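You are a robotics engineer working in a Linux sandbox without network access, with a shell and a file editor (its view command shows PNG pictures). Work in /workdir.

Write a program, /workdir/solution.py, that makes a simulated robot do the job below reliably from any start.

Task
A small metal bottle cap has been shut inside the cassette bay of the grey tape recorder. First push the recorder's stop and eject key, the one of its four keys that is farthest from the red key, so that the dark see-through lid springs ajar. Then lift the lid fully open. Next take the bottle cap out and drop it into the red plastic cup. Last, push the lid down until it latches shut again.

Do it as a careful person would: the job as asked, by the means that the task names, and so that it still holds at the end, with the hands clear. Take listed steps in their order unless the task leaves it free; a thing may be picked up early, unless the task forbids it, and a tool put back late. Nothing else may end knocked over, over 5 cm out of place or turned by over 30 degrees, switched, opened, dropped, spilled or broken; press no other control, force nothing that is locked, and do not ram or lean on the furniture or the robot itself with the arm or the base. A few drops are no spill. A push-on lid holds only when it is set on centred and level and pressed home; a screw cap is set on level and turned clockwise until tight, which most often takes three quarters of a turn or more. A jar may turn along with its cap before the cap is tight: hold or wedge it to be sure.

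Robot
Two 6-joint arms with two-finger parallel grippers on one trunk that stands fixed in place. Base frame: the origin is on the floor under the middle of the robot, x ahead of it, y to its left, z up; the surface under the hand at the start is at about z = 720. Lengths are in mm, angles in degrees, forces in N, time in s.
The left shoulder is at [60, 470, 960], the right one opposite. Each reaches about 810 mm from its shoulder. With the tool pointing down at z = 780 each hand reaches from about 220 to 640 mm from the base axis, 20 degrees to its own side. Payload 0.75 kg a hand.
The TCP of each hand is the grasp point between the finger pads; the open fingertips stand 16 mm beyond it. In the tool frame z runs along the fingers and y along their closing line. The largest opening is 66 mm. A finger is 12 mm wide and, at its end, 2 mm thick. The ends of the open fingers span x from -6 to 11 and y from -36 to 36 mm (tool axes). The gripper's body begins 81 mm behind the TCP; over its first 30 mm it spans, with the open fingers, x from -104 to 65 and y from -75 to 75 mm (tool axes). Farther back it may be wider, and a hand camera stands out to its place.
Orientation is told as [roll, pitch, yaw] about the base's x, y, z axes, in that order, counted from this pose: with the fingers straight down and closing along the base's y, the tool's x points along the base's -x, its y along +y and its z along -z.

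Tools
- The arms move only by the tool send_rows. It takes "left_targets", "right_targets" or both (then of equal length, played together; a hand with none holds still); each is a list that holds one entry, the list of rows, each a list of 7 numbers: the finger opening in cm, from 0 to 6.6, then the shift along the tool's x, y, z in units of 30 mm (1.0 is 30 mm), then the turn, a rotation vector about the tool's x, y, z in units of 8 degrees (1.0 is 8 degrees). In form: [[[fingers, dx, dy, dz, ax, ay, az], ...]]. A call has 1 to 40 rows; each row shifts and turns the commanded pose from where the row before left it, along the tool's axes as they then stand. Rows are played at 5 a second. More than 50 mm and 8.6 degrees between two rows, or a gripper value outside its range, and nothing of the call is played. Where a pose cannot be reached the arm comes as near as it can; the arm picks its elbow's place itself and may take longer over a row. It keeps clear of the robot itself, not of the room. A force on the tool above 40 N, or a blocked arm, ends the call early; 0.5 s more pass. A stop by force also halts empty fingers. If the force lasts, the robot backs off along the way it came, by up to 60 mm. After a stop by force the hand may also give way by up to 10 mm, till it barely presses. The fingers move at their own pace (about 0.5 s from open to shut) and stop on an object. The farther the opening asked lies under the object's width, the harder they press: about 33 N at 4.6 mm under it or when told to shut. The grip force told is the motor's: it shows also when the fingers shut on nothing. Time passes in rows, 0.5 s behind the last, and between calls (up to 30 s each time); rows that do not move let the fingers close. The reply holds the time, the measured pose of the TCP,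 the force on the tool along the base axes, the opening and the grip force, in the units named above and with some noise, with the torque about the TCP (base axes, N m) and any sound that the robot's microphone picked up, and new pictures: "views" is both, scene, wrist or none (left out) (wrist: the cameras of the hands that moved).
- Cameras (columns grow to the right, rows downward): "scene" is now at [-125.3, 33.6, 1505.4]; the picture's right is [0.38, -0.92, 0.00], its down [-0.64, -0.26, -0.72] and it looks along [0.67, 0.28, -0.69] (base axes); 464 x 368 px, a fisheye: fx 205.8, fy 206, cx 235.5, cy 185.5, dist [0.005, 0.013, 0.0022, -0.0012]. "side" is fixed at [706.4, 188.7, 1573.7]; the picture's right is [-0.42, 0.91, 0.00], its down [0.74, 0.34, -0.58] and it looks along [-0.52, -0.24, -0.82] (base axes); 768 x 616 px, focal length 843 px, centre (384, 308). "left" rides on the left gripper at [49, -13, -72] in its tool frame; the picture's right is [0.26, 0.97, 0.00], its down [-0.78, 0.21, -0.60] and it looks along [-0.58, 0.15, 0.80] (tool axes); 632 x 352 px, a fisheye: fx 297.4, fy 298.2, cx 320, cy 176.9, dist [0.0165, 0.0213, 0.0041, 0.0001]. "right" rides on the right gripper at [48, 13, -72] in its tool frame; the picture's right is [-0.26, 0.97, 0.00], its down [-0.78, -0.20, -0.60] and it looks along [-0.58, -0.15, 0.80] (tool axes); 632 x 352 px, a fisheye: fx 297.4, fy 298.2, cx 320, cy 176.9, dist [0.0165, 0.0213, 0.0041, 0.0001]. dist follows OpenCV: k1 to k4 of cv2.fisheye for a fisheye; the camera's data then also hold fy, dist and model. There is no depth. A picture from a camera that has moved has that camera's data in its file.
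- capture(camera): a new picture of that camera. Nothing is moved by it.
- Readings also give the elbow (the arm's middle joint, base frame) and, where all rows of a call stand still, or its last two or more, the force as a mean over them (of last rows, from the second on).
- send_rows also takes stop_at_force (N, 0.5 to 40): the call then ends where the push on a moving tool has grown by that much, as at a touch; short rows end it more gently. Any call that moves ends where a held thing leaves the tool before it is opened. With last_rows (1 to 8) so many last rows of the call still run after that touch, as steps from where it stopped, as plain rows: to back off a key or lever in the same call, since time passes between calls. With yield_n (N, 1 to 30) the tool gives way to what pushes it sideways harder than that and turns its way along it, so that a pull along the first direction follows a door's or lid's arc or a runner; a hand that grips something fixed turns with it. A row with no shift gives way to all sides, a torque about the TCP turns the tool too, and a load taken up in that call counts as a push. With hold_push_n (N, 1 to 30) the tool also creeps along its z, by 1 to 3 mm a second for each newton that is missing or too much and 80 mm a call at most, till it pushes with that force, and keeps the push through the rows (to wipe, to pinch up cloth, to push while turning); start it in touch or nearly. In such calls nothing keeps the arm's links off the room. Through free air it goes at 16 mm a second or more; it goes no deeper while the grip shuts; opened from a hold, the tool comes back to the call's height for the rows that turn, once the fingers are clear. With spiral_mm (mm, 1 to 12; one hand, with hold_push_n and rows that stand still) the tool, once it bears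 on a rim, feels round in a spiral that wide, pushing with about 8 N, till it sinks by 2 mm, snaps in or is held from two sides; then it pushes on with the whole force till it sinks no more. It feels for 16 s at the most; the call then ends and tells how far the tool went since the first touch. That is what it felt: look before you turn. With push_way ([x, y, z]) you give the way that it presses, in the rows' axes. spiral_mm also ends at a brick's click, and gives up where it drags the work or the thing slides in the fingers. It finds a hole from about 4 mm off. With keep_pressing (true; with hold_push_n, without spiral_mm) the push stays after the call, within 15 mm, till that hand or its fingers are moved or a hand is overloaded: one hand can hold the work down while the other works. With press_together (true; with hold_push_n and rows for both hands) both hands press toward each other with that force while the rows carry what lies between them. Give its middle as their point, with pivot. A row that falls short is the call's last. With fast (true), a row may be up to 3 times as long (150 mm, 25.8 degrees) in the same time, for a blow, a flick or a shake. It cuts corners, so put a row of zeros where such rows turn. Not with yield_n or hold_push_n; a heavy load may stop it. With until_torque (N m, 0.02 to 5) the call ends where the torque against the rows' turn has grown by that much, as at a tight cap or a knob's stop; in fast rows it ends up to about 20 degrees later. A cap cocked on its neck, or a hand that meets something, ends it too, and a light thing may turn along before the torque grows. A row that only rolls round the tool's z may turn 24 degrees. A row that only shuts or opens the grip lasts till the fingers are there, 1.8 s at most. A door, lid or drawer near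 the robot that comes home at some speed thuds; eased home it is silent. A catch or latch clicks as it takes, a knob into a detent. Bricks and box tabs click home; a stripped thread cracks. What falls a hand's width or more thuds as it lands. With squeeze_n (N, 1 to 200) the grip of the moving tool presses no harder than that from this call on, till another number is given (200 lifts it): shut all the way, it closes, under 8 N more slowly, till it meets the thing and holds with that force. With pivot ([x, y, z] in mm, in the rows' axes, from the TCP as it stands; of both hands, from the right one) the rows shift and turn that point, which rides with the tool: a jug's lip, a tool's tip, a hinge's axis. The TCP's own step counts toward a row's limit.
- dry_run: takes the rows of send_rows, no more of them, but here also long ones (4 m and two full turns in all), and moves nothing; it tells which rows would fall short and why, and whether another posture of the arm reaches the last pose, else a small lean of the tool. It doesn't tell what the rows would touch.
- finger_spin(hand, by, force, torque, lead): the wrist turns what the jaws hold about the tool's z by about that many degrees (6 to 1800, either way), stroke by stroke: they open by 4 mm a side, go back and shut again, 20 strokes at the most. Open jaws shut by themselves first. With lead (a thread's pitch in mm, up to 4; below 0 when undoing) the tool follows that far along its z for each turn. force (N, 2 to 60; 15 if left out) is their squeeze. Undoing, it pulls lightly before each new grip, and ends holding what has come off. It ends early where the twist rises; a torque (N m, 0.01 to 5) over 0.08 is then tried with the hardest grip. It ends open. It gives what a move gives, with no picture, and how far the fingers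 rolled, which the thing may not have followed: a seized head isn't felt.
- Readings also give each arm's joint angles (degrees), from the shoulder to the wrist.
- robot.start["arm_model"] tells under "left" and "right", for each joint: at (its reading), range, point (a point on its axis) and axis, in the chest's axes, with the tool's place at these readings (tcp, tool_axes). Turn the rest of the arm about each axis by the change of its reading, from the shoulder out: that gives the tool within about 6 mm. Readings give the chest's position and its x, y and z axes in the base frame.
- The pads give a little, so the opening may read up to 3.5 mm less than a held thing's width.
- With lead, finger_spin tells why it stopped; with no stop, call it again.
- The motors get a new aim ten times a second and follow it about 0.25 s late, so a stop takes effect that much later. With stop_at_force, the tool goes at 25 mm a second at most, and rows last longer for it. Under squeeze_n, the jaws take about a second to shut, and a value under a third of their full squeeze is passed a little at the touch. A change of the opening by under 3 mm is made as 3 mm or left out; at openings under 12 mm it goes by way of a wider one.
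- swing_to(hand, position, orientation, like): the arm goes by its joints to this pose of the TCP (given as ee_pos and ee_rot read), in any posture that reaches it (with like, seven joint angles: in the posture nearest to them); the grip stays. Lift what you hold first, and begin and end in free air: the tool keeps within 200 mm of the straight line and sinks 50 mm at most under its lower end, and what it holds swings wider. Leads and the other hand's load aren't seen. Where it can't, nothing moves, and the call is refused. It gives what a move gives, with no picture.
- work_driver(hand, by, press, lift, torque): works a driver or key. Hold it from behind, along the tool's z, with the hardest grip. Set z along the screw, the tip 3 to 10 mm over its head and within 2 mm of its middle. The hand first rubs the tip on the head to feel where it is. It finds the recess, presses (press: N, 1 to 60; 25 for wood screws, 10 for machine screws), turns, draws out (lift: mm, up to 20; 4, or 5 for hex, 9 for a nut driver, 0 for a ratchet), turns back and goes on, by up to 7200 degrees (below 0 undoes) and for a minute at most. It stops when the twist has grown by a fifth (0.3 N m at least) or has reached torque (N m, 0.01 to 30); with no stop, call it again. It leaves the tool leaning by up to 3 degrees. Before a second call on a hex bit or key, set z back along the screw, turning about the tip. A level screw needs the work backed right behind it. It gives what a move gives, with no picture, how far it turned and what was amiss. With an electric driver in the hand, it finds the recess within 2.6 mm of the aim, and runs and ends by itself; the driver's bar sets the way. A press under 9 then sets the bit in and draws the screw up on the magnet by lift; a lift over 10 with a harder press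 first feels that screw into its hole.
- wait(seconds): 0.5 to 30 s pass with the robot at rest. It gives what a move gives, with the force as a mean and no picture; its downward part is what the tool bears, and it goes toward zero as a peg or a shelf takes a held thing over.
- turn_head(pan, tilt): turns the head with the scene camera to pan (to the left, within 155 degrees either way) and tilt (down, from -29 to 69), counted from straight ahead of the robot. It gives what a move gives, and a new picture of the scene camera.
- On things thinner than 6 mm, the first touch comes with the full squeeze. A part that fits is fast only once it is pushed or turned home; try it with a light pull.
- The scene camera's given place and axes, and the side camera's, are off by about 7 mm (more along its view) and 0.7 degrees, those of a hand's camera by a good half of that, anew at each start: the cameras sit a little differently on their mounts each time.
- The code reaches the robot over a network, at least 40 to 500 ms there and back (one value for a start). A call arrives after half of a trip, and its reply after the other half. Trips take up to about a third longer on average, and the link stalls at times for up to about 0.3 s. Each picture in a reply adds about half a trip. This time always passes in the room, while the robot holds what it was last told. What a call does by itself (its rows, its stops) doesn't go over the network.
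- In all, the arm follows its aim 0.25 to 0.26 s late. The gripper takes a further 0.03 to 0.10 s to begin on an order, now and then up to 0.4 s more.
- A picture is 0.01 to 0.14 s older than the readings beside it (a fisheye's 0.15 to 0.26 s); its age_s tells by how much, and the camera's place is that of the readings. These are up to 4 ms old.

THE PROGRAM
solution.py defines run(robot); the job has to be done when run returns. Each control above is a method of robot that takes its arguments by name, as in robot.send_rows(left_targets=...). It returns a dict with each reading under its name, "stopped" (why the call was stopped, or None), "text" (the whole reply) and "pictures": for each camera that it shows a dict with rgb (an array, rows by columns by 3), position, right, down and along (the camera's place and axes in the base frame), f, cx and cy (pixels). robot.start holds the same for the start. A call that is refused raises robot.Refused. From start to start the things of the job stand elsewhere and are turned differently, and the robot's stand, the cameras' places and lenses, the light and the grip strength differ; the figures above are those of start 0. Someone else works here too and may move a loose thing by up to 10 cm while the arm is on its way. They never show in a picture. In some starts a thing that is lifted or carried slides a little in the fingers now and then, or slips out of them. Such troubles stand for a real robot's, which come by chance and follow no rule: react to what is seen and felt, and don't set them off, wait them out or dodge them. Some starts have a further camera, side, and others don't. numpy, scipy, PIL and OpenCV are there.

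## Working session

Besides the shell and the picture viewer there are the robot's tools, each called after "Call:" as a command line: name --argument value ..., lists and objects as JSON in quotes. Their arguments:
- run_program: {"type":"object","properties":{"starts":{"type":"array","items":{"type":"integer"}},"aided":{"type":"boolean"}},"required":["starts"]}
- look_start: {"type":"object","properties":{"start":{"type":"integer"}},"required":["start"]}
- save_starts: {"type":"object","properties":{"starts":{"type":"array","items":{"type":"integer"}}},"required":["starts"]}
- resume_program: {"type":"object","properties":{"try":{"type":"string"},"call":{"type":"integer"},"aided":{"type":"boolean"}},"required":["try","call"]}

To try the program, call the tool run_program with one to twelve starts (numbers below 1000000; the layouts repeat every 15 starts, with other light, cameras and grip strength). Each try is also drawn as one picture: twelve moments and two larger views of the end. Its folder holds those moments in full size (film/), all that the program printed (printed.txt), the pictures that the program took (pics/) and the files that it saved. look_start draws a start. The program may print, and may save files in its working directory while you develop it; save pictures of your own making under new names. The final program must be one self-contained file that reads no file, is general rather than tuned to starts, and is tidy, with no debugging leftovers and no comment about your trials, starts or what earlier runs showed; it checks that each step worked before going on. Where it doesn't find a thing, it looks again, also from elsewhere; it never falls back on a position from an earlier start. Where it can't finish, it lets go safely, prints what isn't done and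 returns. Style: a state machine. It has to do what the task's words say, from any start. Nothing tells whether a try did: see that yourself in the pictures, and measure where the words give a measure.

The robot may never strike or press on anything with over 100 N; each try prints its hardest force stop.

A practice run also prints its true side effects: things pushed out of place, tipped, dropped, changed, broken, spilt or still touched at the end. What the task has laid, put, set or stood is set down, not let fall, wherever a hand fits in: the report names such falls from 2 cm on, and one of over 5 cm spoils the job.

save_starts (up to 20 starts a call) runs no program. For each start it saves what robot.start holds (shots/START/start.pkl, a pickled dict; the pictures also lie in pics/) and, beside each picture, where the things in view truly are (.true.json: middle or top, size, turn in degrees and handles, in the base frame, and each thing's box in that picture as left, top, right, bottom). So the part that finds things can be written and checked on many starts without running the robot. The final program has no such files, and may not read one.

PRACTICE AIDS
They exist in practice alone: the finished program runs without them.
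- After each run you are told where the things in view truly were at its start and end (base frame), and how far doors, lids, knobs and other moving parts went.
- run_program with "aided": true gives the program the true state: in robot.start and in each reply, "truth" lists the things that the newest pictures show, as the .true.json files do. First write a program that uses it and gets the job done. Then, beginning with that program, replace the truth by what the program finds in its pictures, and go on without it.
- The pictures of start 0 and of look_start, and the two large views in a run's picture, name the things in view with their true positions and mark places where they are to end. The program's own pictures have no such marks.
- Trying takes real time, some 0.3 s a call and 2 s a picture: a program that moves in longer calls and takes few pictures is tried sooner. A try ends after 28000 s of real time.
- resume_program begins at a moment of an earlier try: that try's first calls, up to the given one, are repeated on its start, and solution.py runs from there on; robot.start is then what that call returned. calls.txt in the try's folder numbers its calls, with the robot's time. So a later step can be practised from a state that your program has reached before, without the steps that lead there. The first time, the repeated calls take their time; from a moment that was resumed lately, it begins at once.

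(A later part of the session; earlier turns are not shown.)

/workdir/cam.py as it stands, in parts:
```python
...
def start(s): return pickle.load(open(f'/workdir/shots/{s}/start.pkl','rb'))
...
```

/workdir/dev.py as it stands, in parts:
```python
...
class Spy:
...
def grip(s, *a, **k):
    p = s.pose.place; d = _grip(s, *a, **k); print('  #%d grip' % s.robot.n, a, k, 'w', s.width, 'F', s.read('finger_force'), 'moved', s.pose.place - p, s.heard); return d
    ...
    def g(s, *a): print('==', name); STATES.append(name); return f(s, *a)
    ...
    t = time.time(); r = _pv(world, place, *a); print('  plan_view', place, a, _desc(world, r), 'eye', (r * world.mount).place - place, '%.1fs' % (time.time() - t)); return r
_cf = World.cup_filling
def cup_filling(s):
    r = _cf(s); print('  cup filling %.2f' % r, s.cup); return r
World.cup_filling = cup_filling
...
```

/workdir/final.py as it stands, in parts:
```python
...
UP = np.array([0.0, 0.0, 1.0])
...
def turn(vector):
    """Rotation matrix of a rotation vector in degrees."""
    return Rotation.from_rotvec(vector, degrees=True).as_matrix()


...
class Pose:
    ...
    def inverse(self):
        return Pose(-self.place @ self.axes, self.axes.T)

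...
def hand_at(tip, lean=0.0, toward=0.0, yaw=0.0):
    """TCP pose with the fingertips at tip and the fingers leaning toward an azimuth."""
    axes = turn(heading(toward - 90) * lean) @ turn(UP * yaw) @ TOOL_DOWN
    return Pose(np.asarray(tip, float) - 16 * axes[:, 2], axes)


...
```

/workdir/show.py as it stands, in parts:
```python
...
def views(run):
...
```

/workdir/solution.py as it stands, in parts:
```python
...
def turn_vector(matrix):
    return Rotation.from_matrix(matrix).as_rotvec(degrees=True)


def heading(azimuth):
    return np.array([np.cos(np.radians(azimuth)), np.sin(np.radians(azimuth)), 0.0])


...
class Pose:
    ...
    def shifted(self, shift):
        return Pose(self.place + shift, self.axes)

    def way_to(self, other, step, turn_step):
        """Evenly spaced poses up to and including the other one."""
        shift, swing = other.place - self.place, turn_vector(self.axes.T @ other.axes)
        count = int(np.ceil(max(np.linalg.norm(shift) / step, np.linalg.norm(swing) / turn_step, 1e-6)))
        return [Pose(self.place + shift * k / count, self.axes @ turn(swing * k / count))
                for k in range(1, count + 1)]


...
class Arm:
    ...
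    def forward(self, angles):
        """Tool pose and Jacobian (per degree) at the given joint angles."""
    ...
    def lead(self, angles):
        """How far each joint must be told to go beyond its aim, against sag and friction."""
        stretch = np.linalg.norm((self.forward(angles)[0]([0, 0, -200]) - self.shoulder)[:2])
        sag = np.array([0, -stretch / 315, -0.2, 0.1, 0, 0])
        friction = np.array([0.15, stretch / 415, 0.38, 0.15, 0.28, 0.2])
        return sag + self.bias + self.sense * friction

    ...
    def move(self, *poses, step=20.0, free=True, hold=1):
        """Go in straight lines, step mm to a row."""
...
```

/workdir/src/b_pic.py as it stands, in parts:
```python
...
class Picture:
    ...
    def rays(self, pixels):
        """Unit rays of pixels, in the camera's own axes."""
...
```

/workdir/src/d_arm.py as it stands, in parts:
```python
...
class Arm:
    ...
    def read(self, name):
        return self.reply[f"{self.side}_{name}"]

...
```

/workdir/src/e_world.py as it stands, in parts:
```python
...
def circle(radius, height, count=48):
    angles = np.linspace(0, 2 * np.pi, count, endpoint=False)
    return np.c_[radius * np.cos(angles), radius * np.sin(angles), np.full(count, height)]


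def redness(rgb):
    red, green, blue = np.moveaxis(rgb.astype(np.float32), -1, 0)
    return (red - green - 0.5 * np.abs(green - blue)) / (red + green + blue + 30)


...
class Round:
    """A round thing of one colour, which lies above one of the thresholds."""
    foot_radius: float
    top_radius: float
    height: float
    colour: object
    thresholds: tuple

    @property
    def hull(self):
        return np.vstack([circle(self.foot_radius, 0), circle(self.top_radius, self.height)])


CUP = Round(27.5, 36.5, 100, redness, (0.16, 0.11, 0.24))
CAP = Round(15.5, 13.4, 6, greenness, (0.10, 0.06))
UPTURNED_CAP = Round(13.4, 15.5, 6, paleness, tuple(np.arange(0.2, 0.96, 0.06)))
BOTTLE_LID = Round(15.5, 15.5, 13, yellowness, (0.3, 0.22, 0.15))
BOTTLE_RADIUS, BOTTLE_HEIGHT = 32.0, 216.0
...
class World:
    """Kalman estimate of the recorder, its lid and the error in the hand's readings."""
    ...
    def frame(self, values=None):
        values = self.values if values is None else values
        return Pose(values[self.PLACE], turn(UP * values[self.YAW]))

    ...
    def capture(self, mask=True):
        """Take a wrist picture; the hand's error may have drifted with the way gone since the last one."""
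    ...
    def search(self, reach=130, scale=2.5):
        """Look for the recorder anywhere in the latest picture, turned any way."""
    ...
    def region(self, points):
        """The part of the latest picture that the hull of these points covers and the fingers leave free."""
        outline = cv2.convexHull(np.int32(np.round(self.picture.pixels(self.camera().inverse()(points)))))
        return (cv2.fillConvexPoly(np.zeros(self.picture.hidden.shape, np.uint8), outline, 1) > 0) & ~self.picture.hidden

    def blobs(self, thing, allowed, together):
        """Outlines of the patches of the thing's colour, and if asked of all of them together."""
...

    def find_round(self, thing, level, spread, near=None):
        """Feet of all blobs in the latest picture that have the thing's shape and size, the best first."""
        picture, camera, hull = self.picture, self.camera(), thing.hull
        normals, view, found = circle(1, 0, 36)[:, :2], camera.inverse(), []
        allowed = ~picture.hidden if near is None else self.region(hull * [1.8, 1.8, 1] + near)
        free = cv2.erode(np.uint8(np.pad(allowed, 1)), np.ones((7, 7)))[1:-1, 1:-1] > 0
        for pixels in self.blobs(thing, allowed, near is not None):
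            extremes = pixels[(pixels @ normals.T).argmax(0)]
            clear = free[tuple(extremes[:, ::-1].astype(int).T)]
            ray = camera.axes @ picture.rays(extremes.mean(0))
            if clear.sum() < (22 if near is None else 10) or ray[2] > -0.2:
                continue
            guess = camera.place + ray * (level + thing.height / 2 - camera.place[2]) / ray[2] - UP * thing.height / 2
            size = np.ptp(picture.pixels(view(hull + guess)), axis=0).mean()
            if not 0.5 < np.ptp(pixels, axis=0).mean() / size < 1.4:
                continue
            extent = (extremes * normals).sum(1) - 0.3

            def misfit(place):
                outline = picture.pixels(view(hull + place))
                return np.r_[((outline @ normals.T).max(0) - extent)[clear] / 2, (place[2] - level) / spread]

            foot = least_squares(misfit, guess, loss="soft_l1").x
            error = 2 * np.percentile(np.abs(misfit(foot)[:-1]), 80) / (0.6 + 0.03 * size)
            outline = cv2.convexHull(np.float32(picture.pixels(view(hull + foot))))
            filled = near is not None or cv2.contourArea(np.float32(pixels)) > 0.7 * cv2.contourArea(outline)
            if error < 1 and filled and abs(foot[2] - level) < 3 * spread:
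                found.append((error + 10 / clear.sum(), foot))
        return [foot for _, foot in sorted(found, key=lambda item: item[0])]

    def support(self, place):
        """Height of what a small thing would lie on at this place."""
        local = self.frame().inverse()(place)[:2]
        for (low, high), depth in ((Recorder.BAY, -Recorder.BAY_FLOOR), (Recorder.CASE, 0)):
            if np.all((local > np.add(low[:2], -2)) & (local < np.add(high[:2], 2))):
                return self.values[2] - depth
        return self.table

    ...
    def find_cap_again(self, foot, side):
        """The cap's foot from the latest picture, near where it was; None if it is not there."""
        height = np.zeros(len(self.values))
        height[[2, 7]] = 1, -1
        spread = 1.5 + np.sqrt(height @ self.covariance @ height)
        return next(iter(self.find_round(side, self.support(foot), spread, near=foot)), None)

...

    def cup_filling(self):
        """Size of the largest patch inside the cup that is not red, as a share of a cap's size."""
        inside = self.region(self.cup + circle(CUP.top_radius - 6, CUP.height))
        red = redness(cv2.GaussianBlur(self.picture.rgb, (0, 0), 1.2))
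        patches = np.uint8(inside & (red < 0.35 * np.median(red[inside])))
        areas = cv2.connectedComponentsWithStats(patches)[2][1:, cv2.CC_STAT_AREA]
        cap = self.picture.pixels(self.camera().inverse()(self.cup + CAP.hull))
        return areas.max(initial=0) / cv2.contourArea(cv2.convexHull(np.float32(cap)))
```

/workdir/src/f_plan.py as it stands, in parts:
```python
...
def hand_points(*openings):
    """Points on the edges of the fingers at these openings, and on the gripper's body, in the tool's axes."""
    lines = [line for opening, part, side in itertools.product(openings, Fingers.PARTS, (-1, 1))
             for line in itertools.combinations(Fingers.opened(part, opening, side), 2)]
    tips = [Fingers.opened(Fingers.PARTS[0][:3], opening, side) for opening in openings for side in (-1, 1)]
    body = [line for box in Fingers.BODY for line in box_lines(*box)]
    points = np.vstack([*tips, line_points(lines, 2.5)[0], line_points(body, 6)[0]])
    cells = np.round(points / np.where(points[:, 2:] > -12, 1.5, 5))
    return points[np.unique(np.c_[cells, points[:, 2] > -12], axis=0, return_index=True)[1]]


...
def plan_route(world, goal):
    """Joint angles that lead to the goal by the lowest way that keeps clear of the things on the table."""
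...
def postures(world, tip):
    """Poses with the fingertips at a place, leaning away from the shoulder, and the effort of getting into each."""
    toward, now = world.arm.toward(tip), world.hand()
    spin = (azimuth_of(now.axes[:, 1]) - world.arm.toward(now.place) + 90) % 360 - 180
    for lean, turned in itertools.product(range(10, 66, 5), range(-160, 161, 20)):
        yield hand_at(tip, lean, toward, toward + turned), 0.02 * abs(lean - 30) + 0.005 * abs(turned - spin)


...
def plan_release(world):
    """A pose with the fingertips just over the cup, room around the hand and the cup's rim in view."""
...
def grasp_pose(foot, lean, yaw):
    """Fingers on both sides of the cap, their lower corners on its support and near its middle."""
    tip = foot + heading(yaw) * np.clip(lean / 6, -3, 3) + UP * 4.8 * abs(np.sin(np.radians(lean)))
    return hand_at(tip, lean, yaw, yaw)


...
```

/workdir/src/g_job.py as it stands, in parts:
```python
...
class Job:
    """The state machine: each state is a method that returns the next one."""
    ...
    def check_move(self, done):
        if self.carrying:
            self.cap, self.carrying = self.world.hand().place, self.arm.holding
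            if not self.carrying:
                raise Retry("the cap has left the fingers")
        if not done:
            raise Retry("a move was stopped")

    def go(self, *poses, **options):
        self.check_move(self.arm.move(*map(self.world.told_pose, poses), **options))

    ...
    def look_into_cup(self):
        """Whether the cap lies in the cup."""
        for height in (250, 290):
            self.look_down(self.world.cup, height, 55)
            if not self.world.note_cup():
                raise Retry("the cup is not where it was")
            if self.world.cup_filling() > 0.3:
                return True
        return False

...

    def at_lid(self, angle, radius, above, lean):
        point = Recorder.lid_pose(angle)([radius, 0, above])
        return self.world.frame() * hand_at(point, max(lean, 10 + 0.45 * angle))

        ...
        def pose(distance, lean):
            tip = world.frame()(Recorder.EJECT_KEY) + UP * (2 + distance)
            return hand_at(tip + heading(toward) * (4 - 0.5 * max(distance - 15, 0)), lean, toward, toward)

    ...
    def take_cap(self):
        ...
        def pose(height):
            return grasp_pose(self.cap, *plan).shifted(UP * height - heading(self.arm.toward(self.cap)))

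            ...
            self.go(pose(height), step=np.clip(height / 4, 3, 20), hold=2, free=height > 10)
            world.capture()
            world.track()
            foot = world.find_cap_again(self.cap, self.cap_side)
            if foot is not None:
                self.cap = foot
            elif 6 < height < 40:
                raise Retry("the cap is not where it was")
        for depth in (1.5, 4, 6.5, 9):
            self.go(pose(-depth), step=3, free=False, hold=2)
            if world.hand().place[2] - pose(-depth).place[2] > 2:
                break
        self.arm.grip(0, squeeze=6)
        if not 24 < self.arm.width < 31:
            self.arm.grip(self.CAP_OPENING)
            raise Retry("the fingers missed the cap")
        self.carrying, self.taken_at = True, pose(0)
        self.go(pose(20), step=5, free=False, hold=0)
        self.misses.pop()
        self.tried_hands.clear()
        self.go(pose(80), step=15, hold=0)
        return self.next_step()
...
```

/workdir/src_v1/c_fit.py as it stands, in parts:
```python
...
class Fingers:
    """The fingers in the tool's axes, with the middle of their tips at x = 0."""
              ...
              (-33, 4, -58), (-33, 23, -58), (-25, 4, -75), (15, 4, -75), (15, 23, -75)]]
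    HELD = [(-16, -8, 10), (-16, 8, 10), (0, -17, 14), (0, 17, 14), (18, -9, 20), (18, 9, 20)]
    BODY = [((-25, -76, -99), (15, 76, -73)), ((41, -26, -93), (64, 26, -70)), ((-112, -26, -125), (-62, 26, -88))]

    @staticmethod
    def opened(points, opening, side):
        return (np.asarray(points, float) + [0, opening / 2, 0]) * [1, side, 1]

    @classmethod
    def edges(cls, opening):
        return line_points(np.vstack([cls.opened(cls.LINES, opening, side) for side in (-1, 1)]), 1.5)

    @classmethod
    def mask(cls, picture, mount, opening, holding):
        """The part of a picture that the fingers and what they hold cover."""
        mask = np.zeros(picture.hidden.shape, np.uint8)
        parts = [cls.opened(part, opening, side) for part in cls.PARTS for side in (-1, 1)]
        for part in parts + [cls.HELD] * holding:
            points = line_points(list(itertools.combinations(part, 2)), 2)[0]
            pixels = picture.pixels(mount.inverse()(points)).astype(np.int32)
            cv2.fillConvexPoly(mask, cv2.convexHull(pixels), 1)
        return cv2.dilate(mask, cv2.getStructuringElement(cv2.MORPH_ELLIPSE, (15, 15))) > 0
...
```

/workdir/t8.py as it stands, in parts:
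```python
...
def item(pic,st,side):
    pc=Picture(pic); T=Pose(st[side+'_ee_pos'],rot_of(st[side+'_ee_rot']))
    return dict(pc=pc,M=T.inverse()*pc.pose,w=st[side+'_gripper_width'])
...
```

View /workdir/v/a.png

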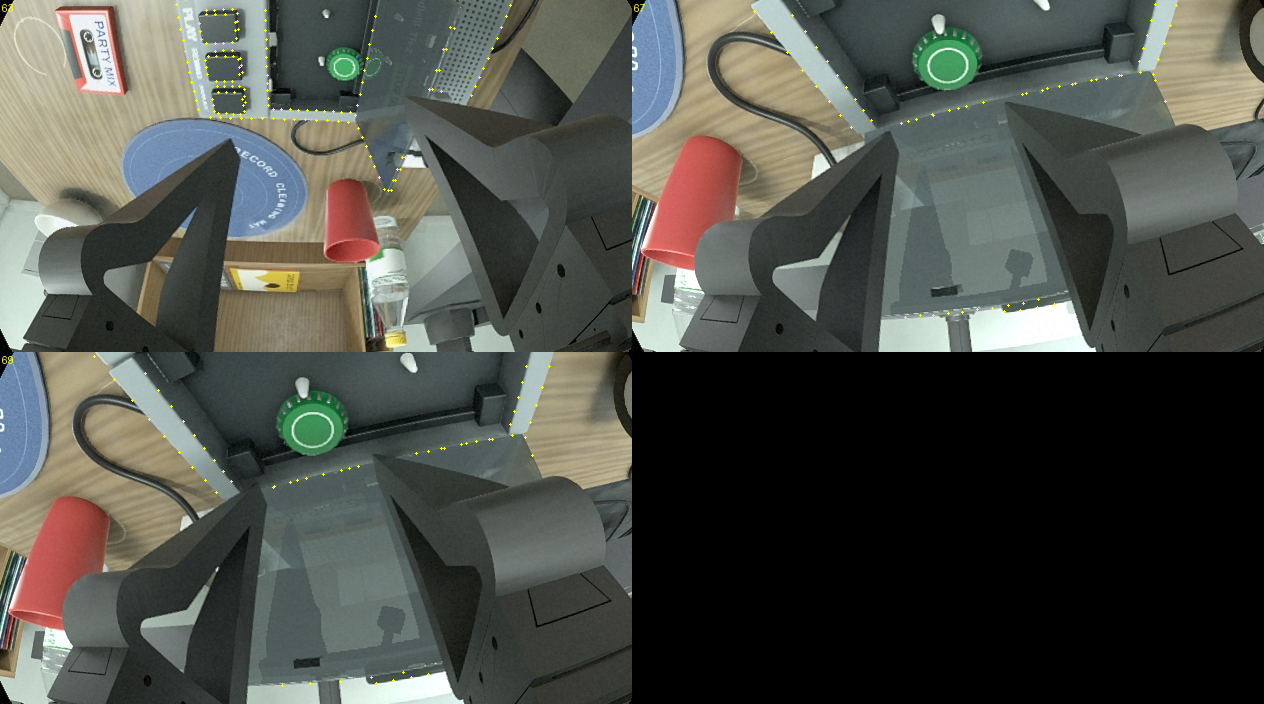

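```bash
cd /workdir && python3 - <<'E'
def sub(f,a,b):
    s=open(f).read(); assert s.count(a)==1,(f,a); open(f,'w').write(s.replace(a,b))
s=open('src/e_world.py').read()
a=s.index('    def find_round(self'); b=s.index('    def support(self')
s=s[:a]+'''    def fit_round(self, thing, normals, extent, guess, spread):
        """Foot and outline of a thing that reaches this far along each normal in the picture; one edge may lie higher."""
        view, hull = self.camera().inverse(), thing.hull - UP * thing.height / 2

        def outline(values):
            return self.picture.pixels(view(hull @ turn([*values[3:], 0]).T + values[:3] + UP * thing.height / 2))

        def misfit(values):
            level = guess[2] + thing.foot_radius * np.sin(np.radians(np.hypot(*values[3:])))
            return np.r_[((outline(values) @ normals.T).max(0) - extent) / 2, (values[2] - level) / spread,
                         values[3:] / thing.tilt]

        fit = least_squares(misfit, [*guess, 0, 0], loss="soft_l1", diff_step=None, max_nfev=30)
        error = 2 * np.percentile(np.abs(fit.fun[:-3]), 80) if abs(fit.fun[-3]) < 3 else np.inf
        self.tilt = fit.x[3:]
        return fit.x[:3], outline(fit.x), error

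    def find_round(self, thing, level, spread, near=None):
        """Feet of all blobs in the latest picture that have the thing's shape and size, the best first."""
        picture, camera, hull = self.picture, self.camera(), thing.hull
        normals, found = circle(1, 0, 36)[:, :2], []
        allowed = ~picture.hidden if near is None else self.region(hull * [1.8, 1.8, 1] + near)
        free = cv2.erode(np.uint8(np.pad(allowed, 1)), np.ones((7, 7)))[1:-1, 1:-1] > 0
        for pixels in self.blobs(thing, allowed, near is not None):
            extremes = pixels[(pixels @ normals.T).argmax(0)]
            clear = free[tuple(extremes[:, ::-1].astype(int).T)]
            ray = camera.axes @ picture.rays(extremes.mean(0))
            if clear.sum() < (22 if near is None else 10) or ray[2] > -0.2:
                continue
            guess = camera.place + ray * (level + thing.height / 2 - camera.place[2]) / ray[2] - UP * thing.height / 2
            size = np.ptp(picture.pixels(camera.inverse()(hull + guess)), axis=0).mean()
            if not 0.5 < np.ptp(pixels, axis=0).mean() / size < 1.4:
                continue
            extent = (extremes * normals).sum(1) - 0.3
            foot, outline, error = self.fit_round(thing, normals[clear], extent[clear], guess, spread)
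            error /= 0.6 + 0.03 * size
            share = cv2.contourArea(np.float32(pixels)) / cv2.contourArea(cv2.convexHull(np.float32(outline)))
            if error < 1 and (near is not None or share > 0.7):
                found.append((error + 10 / clear.sum(), foot))
        return [foot for _, foot in sorted(found, key=lambda item: item[0])]

'''+s[b:]
a=s.index('    def cup_filling(self')
s=s[:a]+'''    def cup_evenness(self):
        """How evenly red the cup's floor is: near 1 when it is bare, far less when something lies on it."""
        floor = self.region(self.cup + circle(CUP.foot_radius - 6, 8))
        floor &= self.region(self.cup + circle(CUP.top_radius - 5, CUP.height))
        if floor.sum() < 100:
            return 1.0
        least, most = np.percentile(redness(cv2.GaussianBlur(self.picture.rgb, (0, 0), 1.2))[floor], [3, 90])
        return least / most
'''
open('src/e_world.py','w').write(s)
sub('src/e_world.py','''    """A round thing of one colour, which lies above one of the thresholds."""
    foot_radius: float
    top_radius: float
    height: float
''','''    """A round thing that stands upright within some tilt, and whose colour lies above one of the thresholds."""
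    foot_radius: float
    top_radius: float
    height: float
    tilt: float
''')
sub('src/e_world.py','Round(27.5, 36.5, 100, ','Round(27.5, 36.5, 100, 0.2, ')
sub('src/e_world.py','Round(15.5, 13.4, 6, ','Round(15.5, 13.4, 6, 4, ')
sub('src/e_world.py','Round(13.4, 15.5, 6, ','Round(13.4, 15.5, 6, 4, ')
sub('src/e_world.py','Round(15.5, 15.5, 13, ','Round(15.5, 15.5, 13, 0.2, ')
sub('src/g_job.py','self.world.cup_filling() > 0.3','self.world.cup_evenness() < 0.58')
sub('src/f_plan.py','''    for lean, turned in itertools.product(range(10, 66, 5), range(-160, 161, 20)):
        yield hand_at(tip, lean, toward, toward + turned), 0.02 * abs(lean - 30) + 0.005 * abs(turned - spin)''','''    for lean, turned in itertools.product(range(10, 66, 5), [*range(-160, -59, 20), *range(60, 161, 20)]):
        yield hand_at(tip, lean, toward, toward + turned), 0.02 * abs(lean - 30) + 0.01 * abs(turned - spin)''')
s=open('dev.py').read()
s=s.replace("World.cup_filling","World.cup_evenness").replace("cup filling","cup evenness")
open('dev.py','w').write(s)
E
cat > t32.py <<'E'
from show import *
import sys
for run in sys.argv[1:]:
    print(run)
    last=None
    for e,W in views(run):
        if 'fit' in e and e['fit']['ok']: W.values=e['fit']['values']
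        t={x['name']:x for x in e['r'].get('truth') or []}
        if 'bottle cap' not in t or 'tape recorder' not in t or e['world'].get('holding') or W.lid<90: continue
        true=np.array(t['bottle cap']['centre'])-t['tape recorder']['centre']-[0,0,29]
        near=W.frame()(true); d=np.linalg.norm(W.camera().place-near)
        if d>200 or true[2]<-25: continue
        f=W.find_cap_again(near,CAP)
        print(e['n'],'d%.0f'%d,true,t['bottle cap'].get('tilt'),None if f is None else W.frame().inverse()(f)-true,W.tilt)
E
python3 t32.py 018_start11 018_start3 018_start13 018_start14| head -60
```

```text
018_start11
43 d138 [ 18.   0. -18.] 0 [ 0.76 -2.    2.9 ] [0.95 0.01]
45 d126 [ 18.   0. -18.] 0 [ 1.16 -1.55  2.22] [ 0.76 -0.25]
47 d118 [ 18.   0. -18.] 0 [ 0.89 -1.1   1.05] [1.39 0.43]
49 d110 [ 18.   0. -18.] 0 [ 0.92 -0.44  0.49] [1.28 0.24]
67 d135 [ -4.  23. -15.] 11 [ 0.98 -0.38  1.08] [1.03 5.34]
69 d131 [ -4.  23. -15.] 11 [ 1.51 -0.52  1.19] [-0.27  7.1 ]
82 d136 [ -4.  23. -15.] 11 [ 2.97 -1.36  3.71] [-0.12  5.5 ]
84 d123 [ -4.  23. -15.] 11 [ 2.5  -1.03  2.47] [0.3  8.04]
97 d134 [ -4.  23. -15.] 11 [ 2.69 -0.8   3.24] [0.21 4.55]
99 d132 [ -4.  23. -15.] 11 [ 2.46 -0.9   2.75] [-0.36  7.42]
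112 d135 [ -4.  23. -15.] 11 [-0.97 -1.45  1.46] [-0.04  4.88]
114 d126 [ -4.  23. -15.] 11 [ 0.73 -1.02  0.84] [1.12 8.2 ]
127 d137 [ -4.  23. -15.] 11 [ 3.13 -1.12  3.97] [-0.21  4.99]
129 d125 [ -4.  23. -15.] 11 [ 2.56 -1.08  2.61] [-0.34  6.98]
142 d151 [ -4.  23. -15.] 11 [-1.6   0.56  1.72] [-0.91  0.36]
144 d136 [ -4.  23. -15.] 11 [-1.59 -0.01 -0.97] [-2.08 -0.86]
146 d121 [ -4.  23. -15.] 11 [-1.82  0.07  1.57] [-0.2  -2.86]
148 d117 [ -4.  23. -15.] 11 [-1.59 -0.21 -1.29] [ 0.04 -3.33]
018_start3
43 d126 [ 18.   0. -18.] 0 [-0.45  0.43 -0.57] [1.36 0.59]
45 d117 [ 18.   0. -18.] 0 [-0.37  1.29 -1.27] [2.11 1.01]
47 d103 [ 18.   0. -18.] 0 [-1.49  3.57 -2.65] [7.   4.99]
49 d101 [ 18.   0. -18.] 0 [-0.43  0.62 -0.62] [3.05 0.64]
65 d128 [ 18.   3. -18.] 0 [ 1.59 -2.27  3.52] [-0.05  0.52]
67 d117 [ 18.   3. -18.] 0 [ 1.37 -1.52  1.87] [1.01 0.15]
69 d110 [ 18.   3. -18.] 0 [ 0.63  0.44 -0.3 ] [0.53 0.43]
71 d105 [ 18.   3. -18.] 0 [ 1.25 -0.59  0.45] [2.06 1.03]
018_start13
44 d121 [ 18.   0. -18.] 0 [ 0.61 -1.54  2.03] [1.36 0.26]
46 d114 [ 18.   0. -18.] 0 [ 0.22 -1.23  1.31] [0.5  0.64]
48 d104 [ 18.   0. -18.] 0 [-0.97  0.8  -1.4 ] [0.06 0.77]
50 d98 [ 18.   0. -18.] 0 [-1.12  1.73 -2.1 ] [0.97 0.24]
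018_start14
43 d134 [ 18.   0. -18.] 0 [ 1.89 -1.67  3.01] [1.26 1.2 ]
45 d122 [ 18.   0. -18.] 0 [ 1.58 -1.    2.01] [0.39 1.62]
47 d112 [ 18.   0. -18.] 0 [ 1.26 -0.49  0.61] [1.06 0.78]
49 d105 [ 18.   0. -18.] 0 [ 0.57  0.39 -0.23] [1.67 1.41]
```

```bash
cd /workdir && grep -h "^XX" runs/017_*/printed.txt | cut -c4-170 | head -44; grep -h -B3 "squeeze': 6" runs/018_*/printed.txt | grep -E "move" | cut -c1-100
```

```text
T up (25, 135, 3.5, 3) [17.8 -0.1] d1.5 low 1.3 roll 0.2 inside -1.4 lat 0.3 | size dz -0.7 inside -0.9 || w 29.1 moved 0.0 -2.8 1 tilt 3 || ok True 29.1 3
T up (20, 140, 3.5, 6) [16.5 -0.2] d1.5 low 1.5 roll 0.4 inside 0.4 lat 1.5 | size dz -2.1 inside 2.4 || w 28.8 moved -5.9 -2.3 2 tilt 4 || ok True 28.5 4
A up (25, 135, 1, 6) [20.9 -0.2] d1.5 low 0.9 roll 0.5 inside 3.1 lat 1.5 | size dz -2.4 inside 6.2 || w 28.5 moved -0.7 -3.5 0 tilt 0 || ok True 28.5 0
T up (-20, -45, 1, 6) [20.3 -1.8] d1.5 low 2.0 roll -0.4 inside 2.7 lat -0.1 | size dz 0.2 inside 2.8 || w 31.0 moved 0.7 -0.7 0 tilt 0 || ok True 0.0 0
A up (25, 140, 1, 6) [15.5 -3. ] d1.5 low 1.7 roll 0.2 | size dz -2.2 inside 2.2 || w 29.8 moved -0.2 -2.8 0 tilt 0 || ok True 29.8 1
T up (-20, -45, 3.5, 6) [19.   0.1] d1.5 low 2.0 roll -0.1 inside 2.9 lat 1.4 | size dz -1.7 inside 2.7 || w 36.8 moved -0.0 0.0 0 tilt 0 || ok True 0.6 0
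T up (25, 135, -1.5, 3) [16.4  2.1] d1.5 low 1.8 roll -0.1 inside 3.7 lat -0.7 | size dz -3.3 inside 7.0 || w 29.1 moved -2.8 -2.8 1 tilt 1 || ok True 29.1 1
A up (25, 135, 1, 6) [19.5 -3.1] d1.5 low 1.1 roll 0.3 inside 2.3 lat -0.7 | size dz -3.3 inside 5.7 || w 29.1 moved 0.0 -1.4 0 tilt 0 || ok True 29.1 1
A up (25, 135, 1, 6) [19.7 -3. ] d1.5 low 1.2 roll 0.1 | size dz -2.3 inside 6.0 || w 33.6 moved 0.0 0.0 0 tilt 0 || ok True 0.0 0
T up (20, 140, -1.5, 6) [15.9 -2. ] d1.5 low 1.2 roll 0.8 inside 5.5 lat 2.8 | size dz -0.6 inside 6.0 || w 33.9 moved -1.4 0.1 0 tilt 0 || ok True 0.0 0
A up (30, 135, 1, 6) [15.9 -2.9] d1.5 low 1.1 roll 0.3 | size dz -2.4 inside 3.5 || w 29.4 moved -0.7 -2.1 1 tilt 3 || ok True 29.1 3
T up (25, 135, 1, 3) [18.6  0.2] d1.5 low 1.4 roll 0.2 inside 1.3 lat -0.2 | size dz -1.5 inside 2.4 || w 29.1 moved -4.9 -2.1 1 tilt 4 || ok True 29.1 4
T up (30, 130, -1.5, 6) [18.2  0. ] d1.5 low 1.2 roll -0.1 | size dz -2.5 inside 3.8 || w 29.1 moved 0.1 -1.4 1 tilt 1 || ok True 29.1 1
T up (25, 135, 1, 6) [19.9 -1.3] d1.5 low 1.7 roll 0.0 inside 1.5 lat -0.8 | size dz -1.5 inside 2.5 || w 29.1 moved 0.7 -3.5 0 tilt 0 || ok True 29.1 1
T up (25, 135, 3.5, 6) [18. -1.] d1.5 low 1.5 roll 0.3 | size dz -2.0 inside 2.3 || w 29.4 moved -0.7 -3.5 1 tilt 3 || ok True 29.4 3
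T up (25, 135, -1.5, 6) [19.9 -2.2] d1.5 low 1.2 roll 0.4 inside 5.3 lat 1.4 | size dz -1.3 inside 6.4 || w 36.2 moved 0.0 0.0 0 tilt 0 || ok True 0.0 0
A up (30, 130, 1, 6) [21.9  0.7] d1.5 low 1.3 roll 0.4 | size dz -1.7 inside 1.1 || w 29.1 moved -3.3 -2.4 1 tilt 4 || ok True 29.1 4
T up (20, 140, 1, 6) [17.7  0.5] d1.5 low 1.8 roll 0.1 inside 1.6 lat -1.2 | size dz -0.7 inside 2.1 || w 29.8 moved 0.0 0.0 2 tilt 1 || ok True 29.8 1
A up (25, 135, 1, 6) [19.8 -2.7] d1.5 low 1.1 roll 0.1 inside 2.6 lat -0.5 | size dz -1.8 inside 3.8 || w 29.1 moved -0.7 -2.1 2 tilt 3 || ok True 29.1 3
T up (30, 130, 1, 6) [16.1 -0.5] d1.5 low 0.7 roll 0.2 | size dz -2.2 inside 3.1 || w 29.4 moved 0.8 -0.6 0 tilt 0 || ok True 29.1 0
T up (30, 130, 3.5, 6) [19.9 -0.3] d1.5 low 1.3 roll 0.2 | size dz -2.0 inside 3.2 || w 28.8 moved 0.1 -1.4 3 tilt 12 || ok True 28.8 12
A up (30, 130, 1, 6) [21.  -0.5] d1.5 low 1.3 roll 0.1 inside 1.3 lat 0.3 | size dz -1.5 inside 2.3 || w 29.4 moved 0.0 0.0 1 tilt 2 || ok True 29.4 2
T up (-20, -45, -1.5, 6) [19.2  1.9] d1.5 low 2.3 roll -0.3 inside 5.3 lat -0.5 | size dz 0.6 inside 5.4 || w 28.5 moved -0.0 0.0 1 tilt 2 || ok True 28.5 2
T up (-20, -45, 1, 6) [17.4 -0. ] d1.5 low 2.3 roll -0.1 inside 4.6 lat 0.3 | size dz -1.8 inside 4.5 || w 31.2 moved -0.0 0.0 0 tilt 0 || ok True 0.8 0
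A up (35, 135, 1, 6) [12.8 -3. ] d1.5 low 0.7 roll -0.0 inside -0.9 lat -0.6 | size dz -1.3 inside 0.1 || w 29.0 moved 0.7 -0.7 1 tilt 3 || ok True 29.0 2
A up (25, 135, 1, 6) [17.1 -3.2] d1.5 low 1.1 roll 0.2 inside 3.3 lat -0.2 | size dz -2.3 inside 6.3 || w 28.6 moved 0.0 0.0 0 tilt 0 || ok False 9.4 0
A up (35, 135, 1, 6) [9.9 2.3] d1.5 low 1.0 roll 0.1 inside 0.2 lat -1.0 | size dz 0.4 inside -0.2 || w 32.4 moved 0.0 0.0 0 tilt 0 || ok True 0.0 0
A up (10, -180, 1, 6) [4.9 0.4] d1.5 low 1.3 roll -0.1 inside 2.8 lat -1.3 | size dz -1.2 inside 3.6 || w 29.8 moved 1.0 1.0 0 tilt 0 || ok False 0.0 0
A up (15, -180, 1, 6) [2.9 1. ] d1.5 low 2.1 roll 0.0 inside 2.6 lat -0.3 | size dz -1.4 inside 3.3 || w 29.2 moved 1.0 -0.0 0 tilt 0 || ok False 10.7 0
A up (15, -180, 1, 6) [31.   0.5] d1.5 low 1.6 roll 0.2 inside 4.2 lat 1.3 | size dz -2.4 inside 5.8 || w 28.6 moved 1.0 -2.0 0 tilt 0 || ok True 28.6 0
no cap (array([ 29.,  40., -15.]), 17)
T up (25, 135, 3.5, 3) [17.3  0.9] d1.5 low 1.4 roll 0.2 inside -0.3 lat -0.3 | size dz -1.8 inside 1.1 || w 29.0 moved 0.0 -2.8 1 tilt 1 || ok True 29.0 1
T up (25, 135, -1.5, 6) [18.6 -1. ] d1.5 low 1.2 roll 0.2 inside 5.5 lat 0.4 | size dz -2.3 inside 7.3 || w 28.0 moved 2.1 -2.1 0 tilt 0 || ok True 28.0 0
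T up (25, 135, 3.5, 6) [18.8 -0.6] d1.5 low 1.3 roll 0.3 inside -1.4 lat 0.6 | size dz -3.2 inside 1.6 || w 29.4 moved 2.1 -3.5 0 tilt 1 || ok True 29.4 0
T up (25, 135, 1, 6) [19.8 -0.3] d1.5 low 1.5 roll 0.3 inside 1.4 lat 2.6 | size dz -1.1 inside 2.2 || w 28.7 moved 0.0 -4.2 0 tilt 0 || ok True 28.7 0
A up (25, 135, 1, 6) [20.3  2.8] d1.5 low 1.2 roll 0.3 inside 2.2 lat 1.5 | size dz -3.4 inside 5.4 || w 29.0 moved 0.0 -2.8 1 tilt 1 || ok True 29.0 1
T up (20, 140, 1, 6) [20.  -0.1] d1.5 low 1.7 roll 0.1 inside 3.6 lat 1.2 | size dz -1.7 inside 4.8 || w 28.3 moved 1.2 -2.9 0 tilt 0 || ok True 28.3 1
A up (30, 130, 1, 6) [21.  -0.3] d1.5 low 1.5 roll -0.0 | size dz -2.8 inside 2.9 || w 30.1 moved 0.0 0.0 2 tilt 0 || ok True 30.1 1
T up (30, 130, 1, 6) [17.9  0.9] d1.5 low 1.7 roll 0.2 | size dz -3.0 inside 2.2 || w 29.7 moved 0.8 -0.6 0 tilt 0 || ok True 29.7 0
T up (20, 140, -1.5, 6) [19.9 -0.3] d1.5 low 1.4 roll 0.3 inside 4.6 lat -0.3 | size dz -1.5 inside 5.7 || w 37.1 moved 0.8 0.6 0 tilt 0 || ok True 0.0 0
T up (25, 135, 1, 3) [19.7 -0.5] d1.5 low 1.6 roll 0.4 inside 3.8 lat -0.9 | size dz -1.9 inside 5.2 || w 28.7 moved 0.7 -0.7 0 tilt 0 || ok True 28.3 1
T up (30, 130, -1.5, 6) [18.1  0.9] d1.5 low 1.4 roll 0.2 | size dz -3.3 inside 6.7 || w 29.7 moved 0.6 0.8 1 tilt 2 || ok False 8.8 0
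A up (35, 135, 1, 6) [14. -0.] d1.5 low 0.6 roll 0.1 inside -2.0 lat 0.5 | size dz -2.0 inside -0.5 || w 29.0 moved 0.7 -2.1 1 tilt 2 || ok True 29.0 2
T up (25, 135, -1.5, 3) [18.5  0.8] d1.5 low 1.6 roll 0.0 inside 3.0 lat -0.6 | size dz -2.4 inside 4.7 || w 29.0 moved 0.7 -2.1 0 tilt 0 || ok True 29.0 1
  #50 t110 r move [ 458.5 -179.   772.5] err [ 1.8 -0.3  3.3] w 41.4   
  #51 grip (0,) {'squeeze': 6} w 29.2 F 5.2 moved [ 1.2  1.  -0.2] 
  #149 t408 r move [ 441.9 -159.1  771.5] err [ 1.5 -1.4  1.1] w 42.2   
  #150 t409 r move [ 441.9 -159.1  769. ] err [ 1.5 -1.3  3.6] w 42.4   
  #151 grip (0,) {'squeeze': 6} w 29.4 F 6.5 moved [ 1.2 -2.7  0. ] 
  #51 t108 r move [462.2 -82.2 776.9] err [0.7 0.7 2.4] w 41.9   
  #52 grip (0,) {'squeeze': 6} w 29.1 F 6.8 moved [0.6 0.9 0.2] 
  #50 t122 r move [ 505.9 -181.7  767.1] err [0.4 1.4 1.9] w 41.8   
  #51 t123 r move [ 505.9 -181.7  764.6] err [0.4 1.5 4.4] w 41.8   
  #52 grip (0,) {'squeeze': 6} w 29.3 F 4.2 moved [0.9 0.2 0.1] 
  #50 t110 r move [ 507.1 -181.3  775.7] err [ 0.4 -2.1  3.9] w 42.5   
  #51 grip (0,) {'squeeze': 6} w 29.0 F 5.9 moved [ 1.3  1.7 -0.1] 
  #50 t109 r move [ 508.7 -132.6  771. ] err [1.9 0.2 2.6] w 42.2   
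  #51 grip (0,) {'squeeze': 6} w 28.1 F 5.4 moved [ 1.   0.2 -0.1] 
  #72 t166 r move [ 509.  -129.2  771.8] err [1.1 1.1 1.3] w 42.2   
  #73 t168 r move [ 509.  -129.2  769.3] err [1.1 1.  3.8] w 42.2   
  #74 grip (0,) {'squeeze': 6} w 29.6 F 3.9 moved [ 0.4 -0.6 -0.1] 
  #50 t129 r move [ 457.3 -179.4  769.6] err [-0.1  0.8  2.1] w 41.8   
  #51 grip (0,) {'squeeze': 6} w 29.2 F 4.2 moved [1.6 1.5 0.1] 
```

```bash
cd /workdir && python3 - <<'E'
def sub(f,a,b):
    s=open(f).read(); assert s.count(a)==1,(f,a); open(f,'w').write(s.replace(a,b))
sub('src/e_world.py','''        self.tilt = fit.x[3:]\n''','')
sub('src/e_world.py',''', diff_step=None''','')
sub('src/c_fit.py','''    @classmethod
    def edges(cls, opening):''','''    @classmethod
    def tips(cls, opening):
        return np.vstack([cls.opened(cls.PARTS[0][:3], opening, side) for side in (-1, 1)])

    @classmethod
    def edges(cls, opening):''')
sub('src/f_plan.py','''    tips = [Fingers.opened(Fingers.PARTS[0][:3], opening, side) for opening in openings for side in (-1, 1)]
''','')
sub('src/f_plan.py','np.vstack([*tips, ','np.vstack([*map(Fingers.tips, openings), ')
sub('src/g_job.py','''        for depth in (1.5, 4, 6.5, 9):
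            self.go(pose(-depth), step=3, free=False, hold=2)
            if world.hand().place[2] - pose(-depth).place[2] > 2:
                break
        self.arm.grip(0, squeeze=6)
''','''        self.straddle_cap(pose(0), *plan)
        self.arm.grip(0, squeeze=6)
''')
sub('src/g_job.py','''    def at_lid(self''','''    def straddle_cap(self, aim, lean, yaw):
        """Set the fingertips down on both sides of the cap, and set them anew while the picture shows them off."""
        world = self.world
        for tries_left in (2, 1, 0):
            for depth in (1.5, 4, 6.5, 9):
                self.go(aim.shifted(UP * -depth), step=3, free=False, hold=2)
                if world.hand().place[2] - aim.place[2] + depth > 2.8:
                    break
            world.capture()
            hand = world.hand()
            feet = world.find_round(self.cap_side, hand(Fingers.tips(self.arm.width))[:, 2].min() - 1, 1, near=self.cap)
            off = (grasp_pose(feet[0], lean, yaw).place - hand.place) * [1, 1, 0] if feet else np.zeros(3)
            if not tries_left or (abs(off @ heading(yaw)) < 2 and abs(off @ heading(yaw + 90)) < 3.5):
                return
            aim = aim.shifted(off)
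            self.go(hand.shifted(UP * 5), aim.shifted(UP * 6), step=3, free=False)

    def at_lid(self''')
s=open('dev.py').read()
s+='''
_fr = World.find_round
def find_round(s, thing, level, spread, near=None):
    r = _fr(s, thing, level, spread, near)
    if spread == 1: print('  touch level %.1f' % (level - s.support(near)), 'foot', [s.frame().inverse()(f) for f in r[:1]], 'hand', s.frame().inverse()(s.hand()([0, 0, 16])))
    return r
World.find_round = find_round
'''
open('dev.py','w').write(s)
E
cat > exp3.py <<'E'

# ---- experiment: forced drops on the way to the cup
DROPS = [NDROPS]; Job.VISITS = 14
_drop = Job.drop_cap
def drop_cap(self):
    if DROPS[0] <= 0: return _drop(self)
    DROPS[0] -= 1; world, arm = self.world, self.arm
    rng = np.random.default_rng(int(arm.robot.start['right_ee_pos'][0] * 10) + DROPS[0])
    path = plan_route(world, plan_release(world).shifted(UP * 55)); k = int(rng.uniform(0.1, 0.95) * len(path))
    rows = []
    for i, angles in enumerate(path[:k + 3]):
        for part in arm.command.way_to(arm.forward(angles + arm.lead(angles))[0], 45, 8):
            step = arm.command.inverse() * part; arm.command = part
            rows.append([0 if i < k else 3.6] + [float(v) for v in (*step.place / 30, *turn_vector(step.axes) / 8)])
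    for f in range(0, len(rows), 40): arm.reply = arm.robot.send_rows(**{arm.side + '_targets': [rows[f:f + 40]]})
    arm.grip(0); print('FORCED DROP at', world.frame().inverse()(world.hand().place), '%d/%d' % (k, len(path)))
    self.check_move(True)
    return self.drop_cap
drop_cap.__name__ = 'drop_cap'; Job.drop_cap = drop_cap
_fcup = Job.find_cup
def find_cup(self):
    r = _fcup(self); print('EMPTY', self.look_into_cup()); return r
find_cup.__name__ = 'find_cup'; Job.find_cup = find_cup
E
cat > ev.sh <<'E'
# usage: ev.sh runprefix : the events of each try
for d in runs/$1*; do echo "### $d"; python3 - $d <<'P'
import sys,re
L=open(sys.argv[1]+'/printed.txt').read().split('\n'); cap=''; shown=''; n=''
for l in L:
    m=re.search(r'#(\d+)',l); n=m.group(1) if m else n
    m=re.search(r'cap \[(.*?)\].*der \[(.*?)\]',l)
    if m:
        c,r=[list(map(int,g.split(','))) for g in m.groups()]; cap=str([c[0]-r[0],c[1]-r[1],c[2]-720])
    if re.search(r"plan_grasp|squeeze': 6|^\w+: |FORCED|== change|== give|Traceback|Error|one:|evenness|SHORT",l):
        l=re.sub(r"grip \(0,\) \{'squeeze': 6\}|moved.*|r move.*w |; the commanded.*|\d+\.\ds$",'',l.strip())
        print(' ',n,l[:120],('CAP '+cap if cap!=shown else '')); shown=cap
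P
done
E
sh build.sh dev; sed 's/NDROPS/3/' exp3.py >> solution.py
```

```text
(no output)
```

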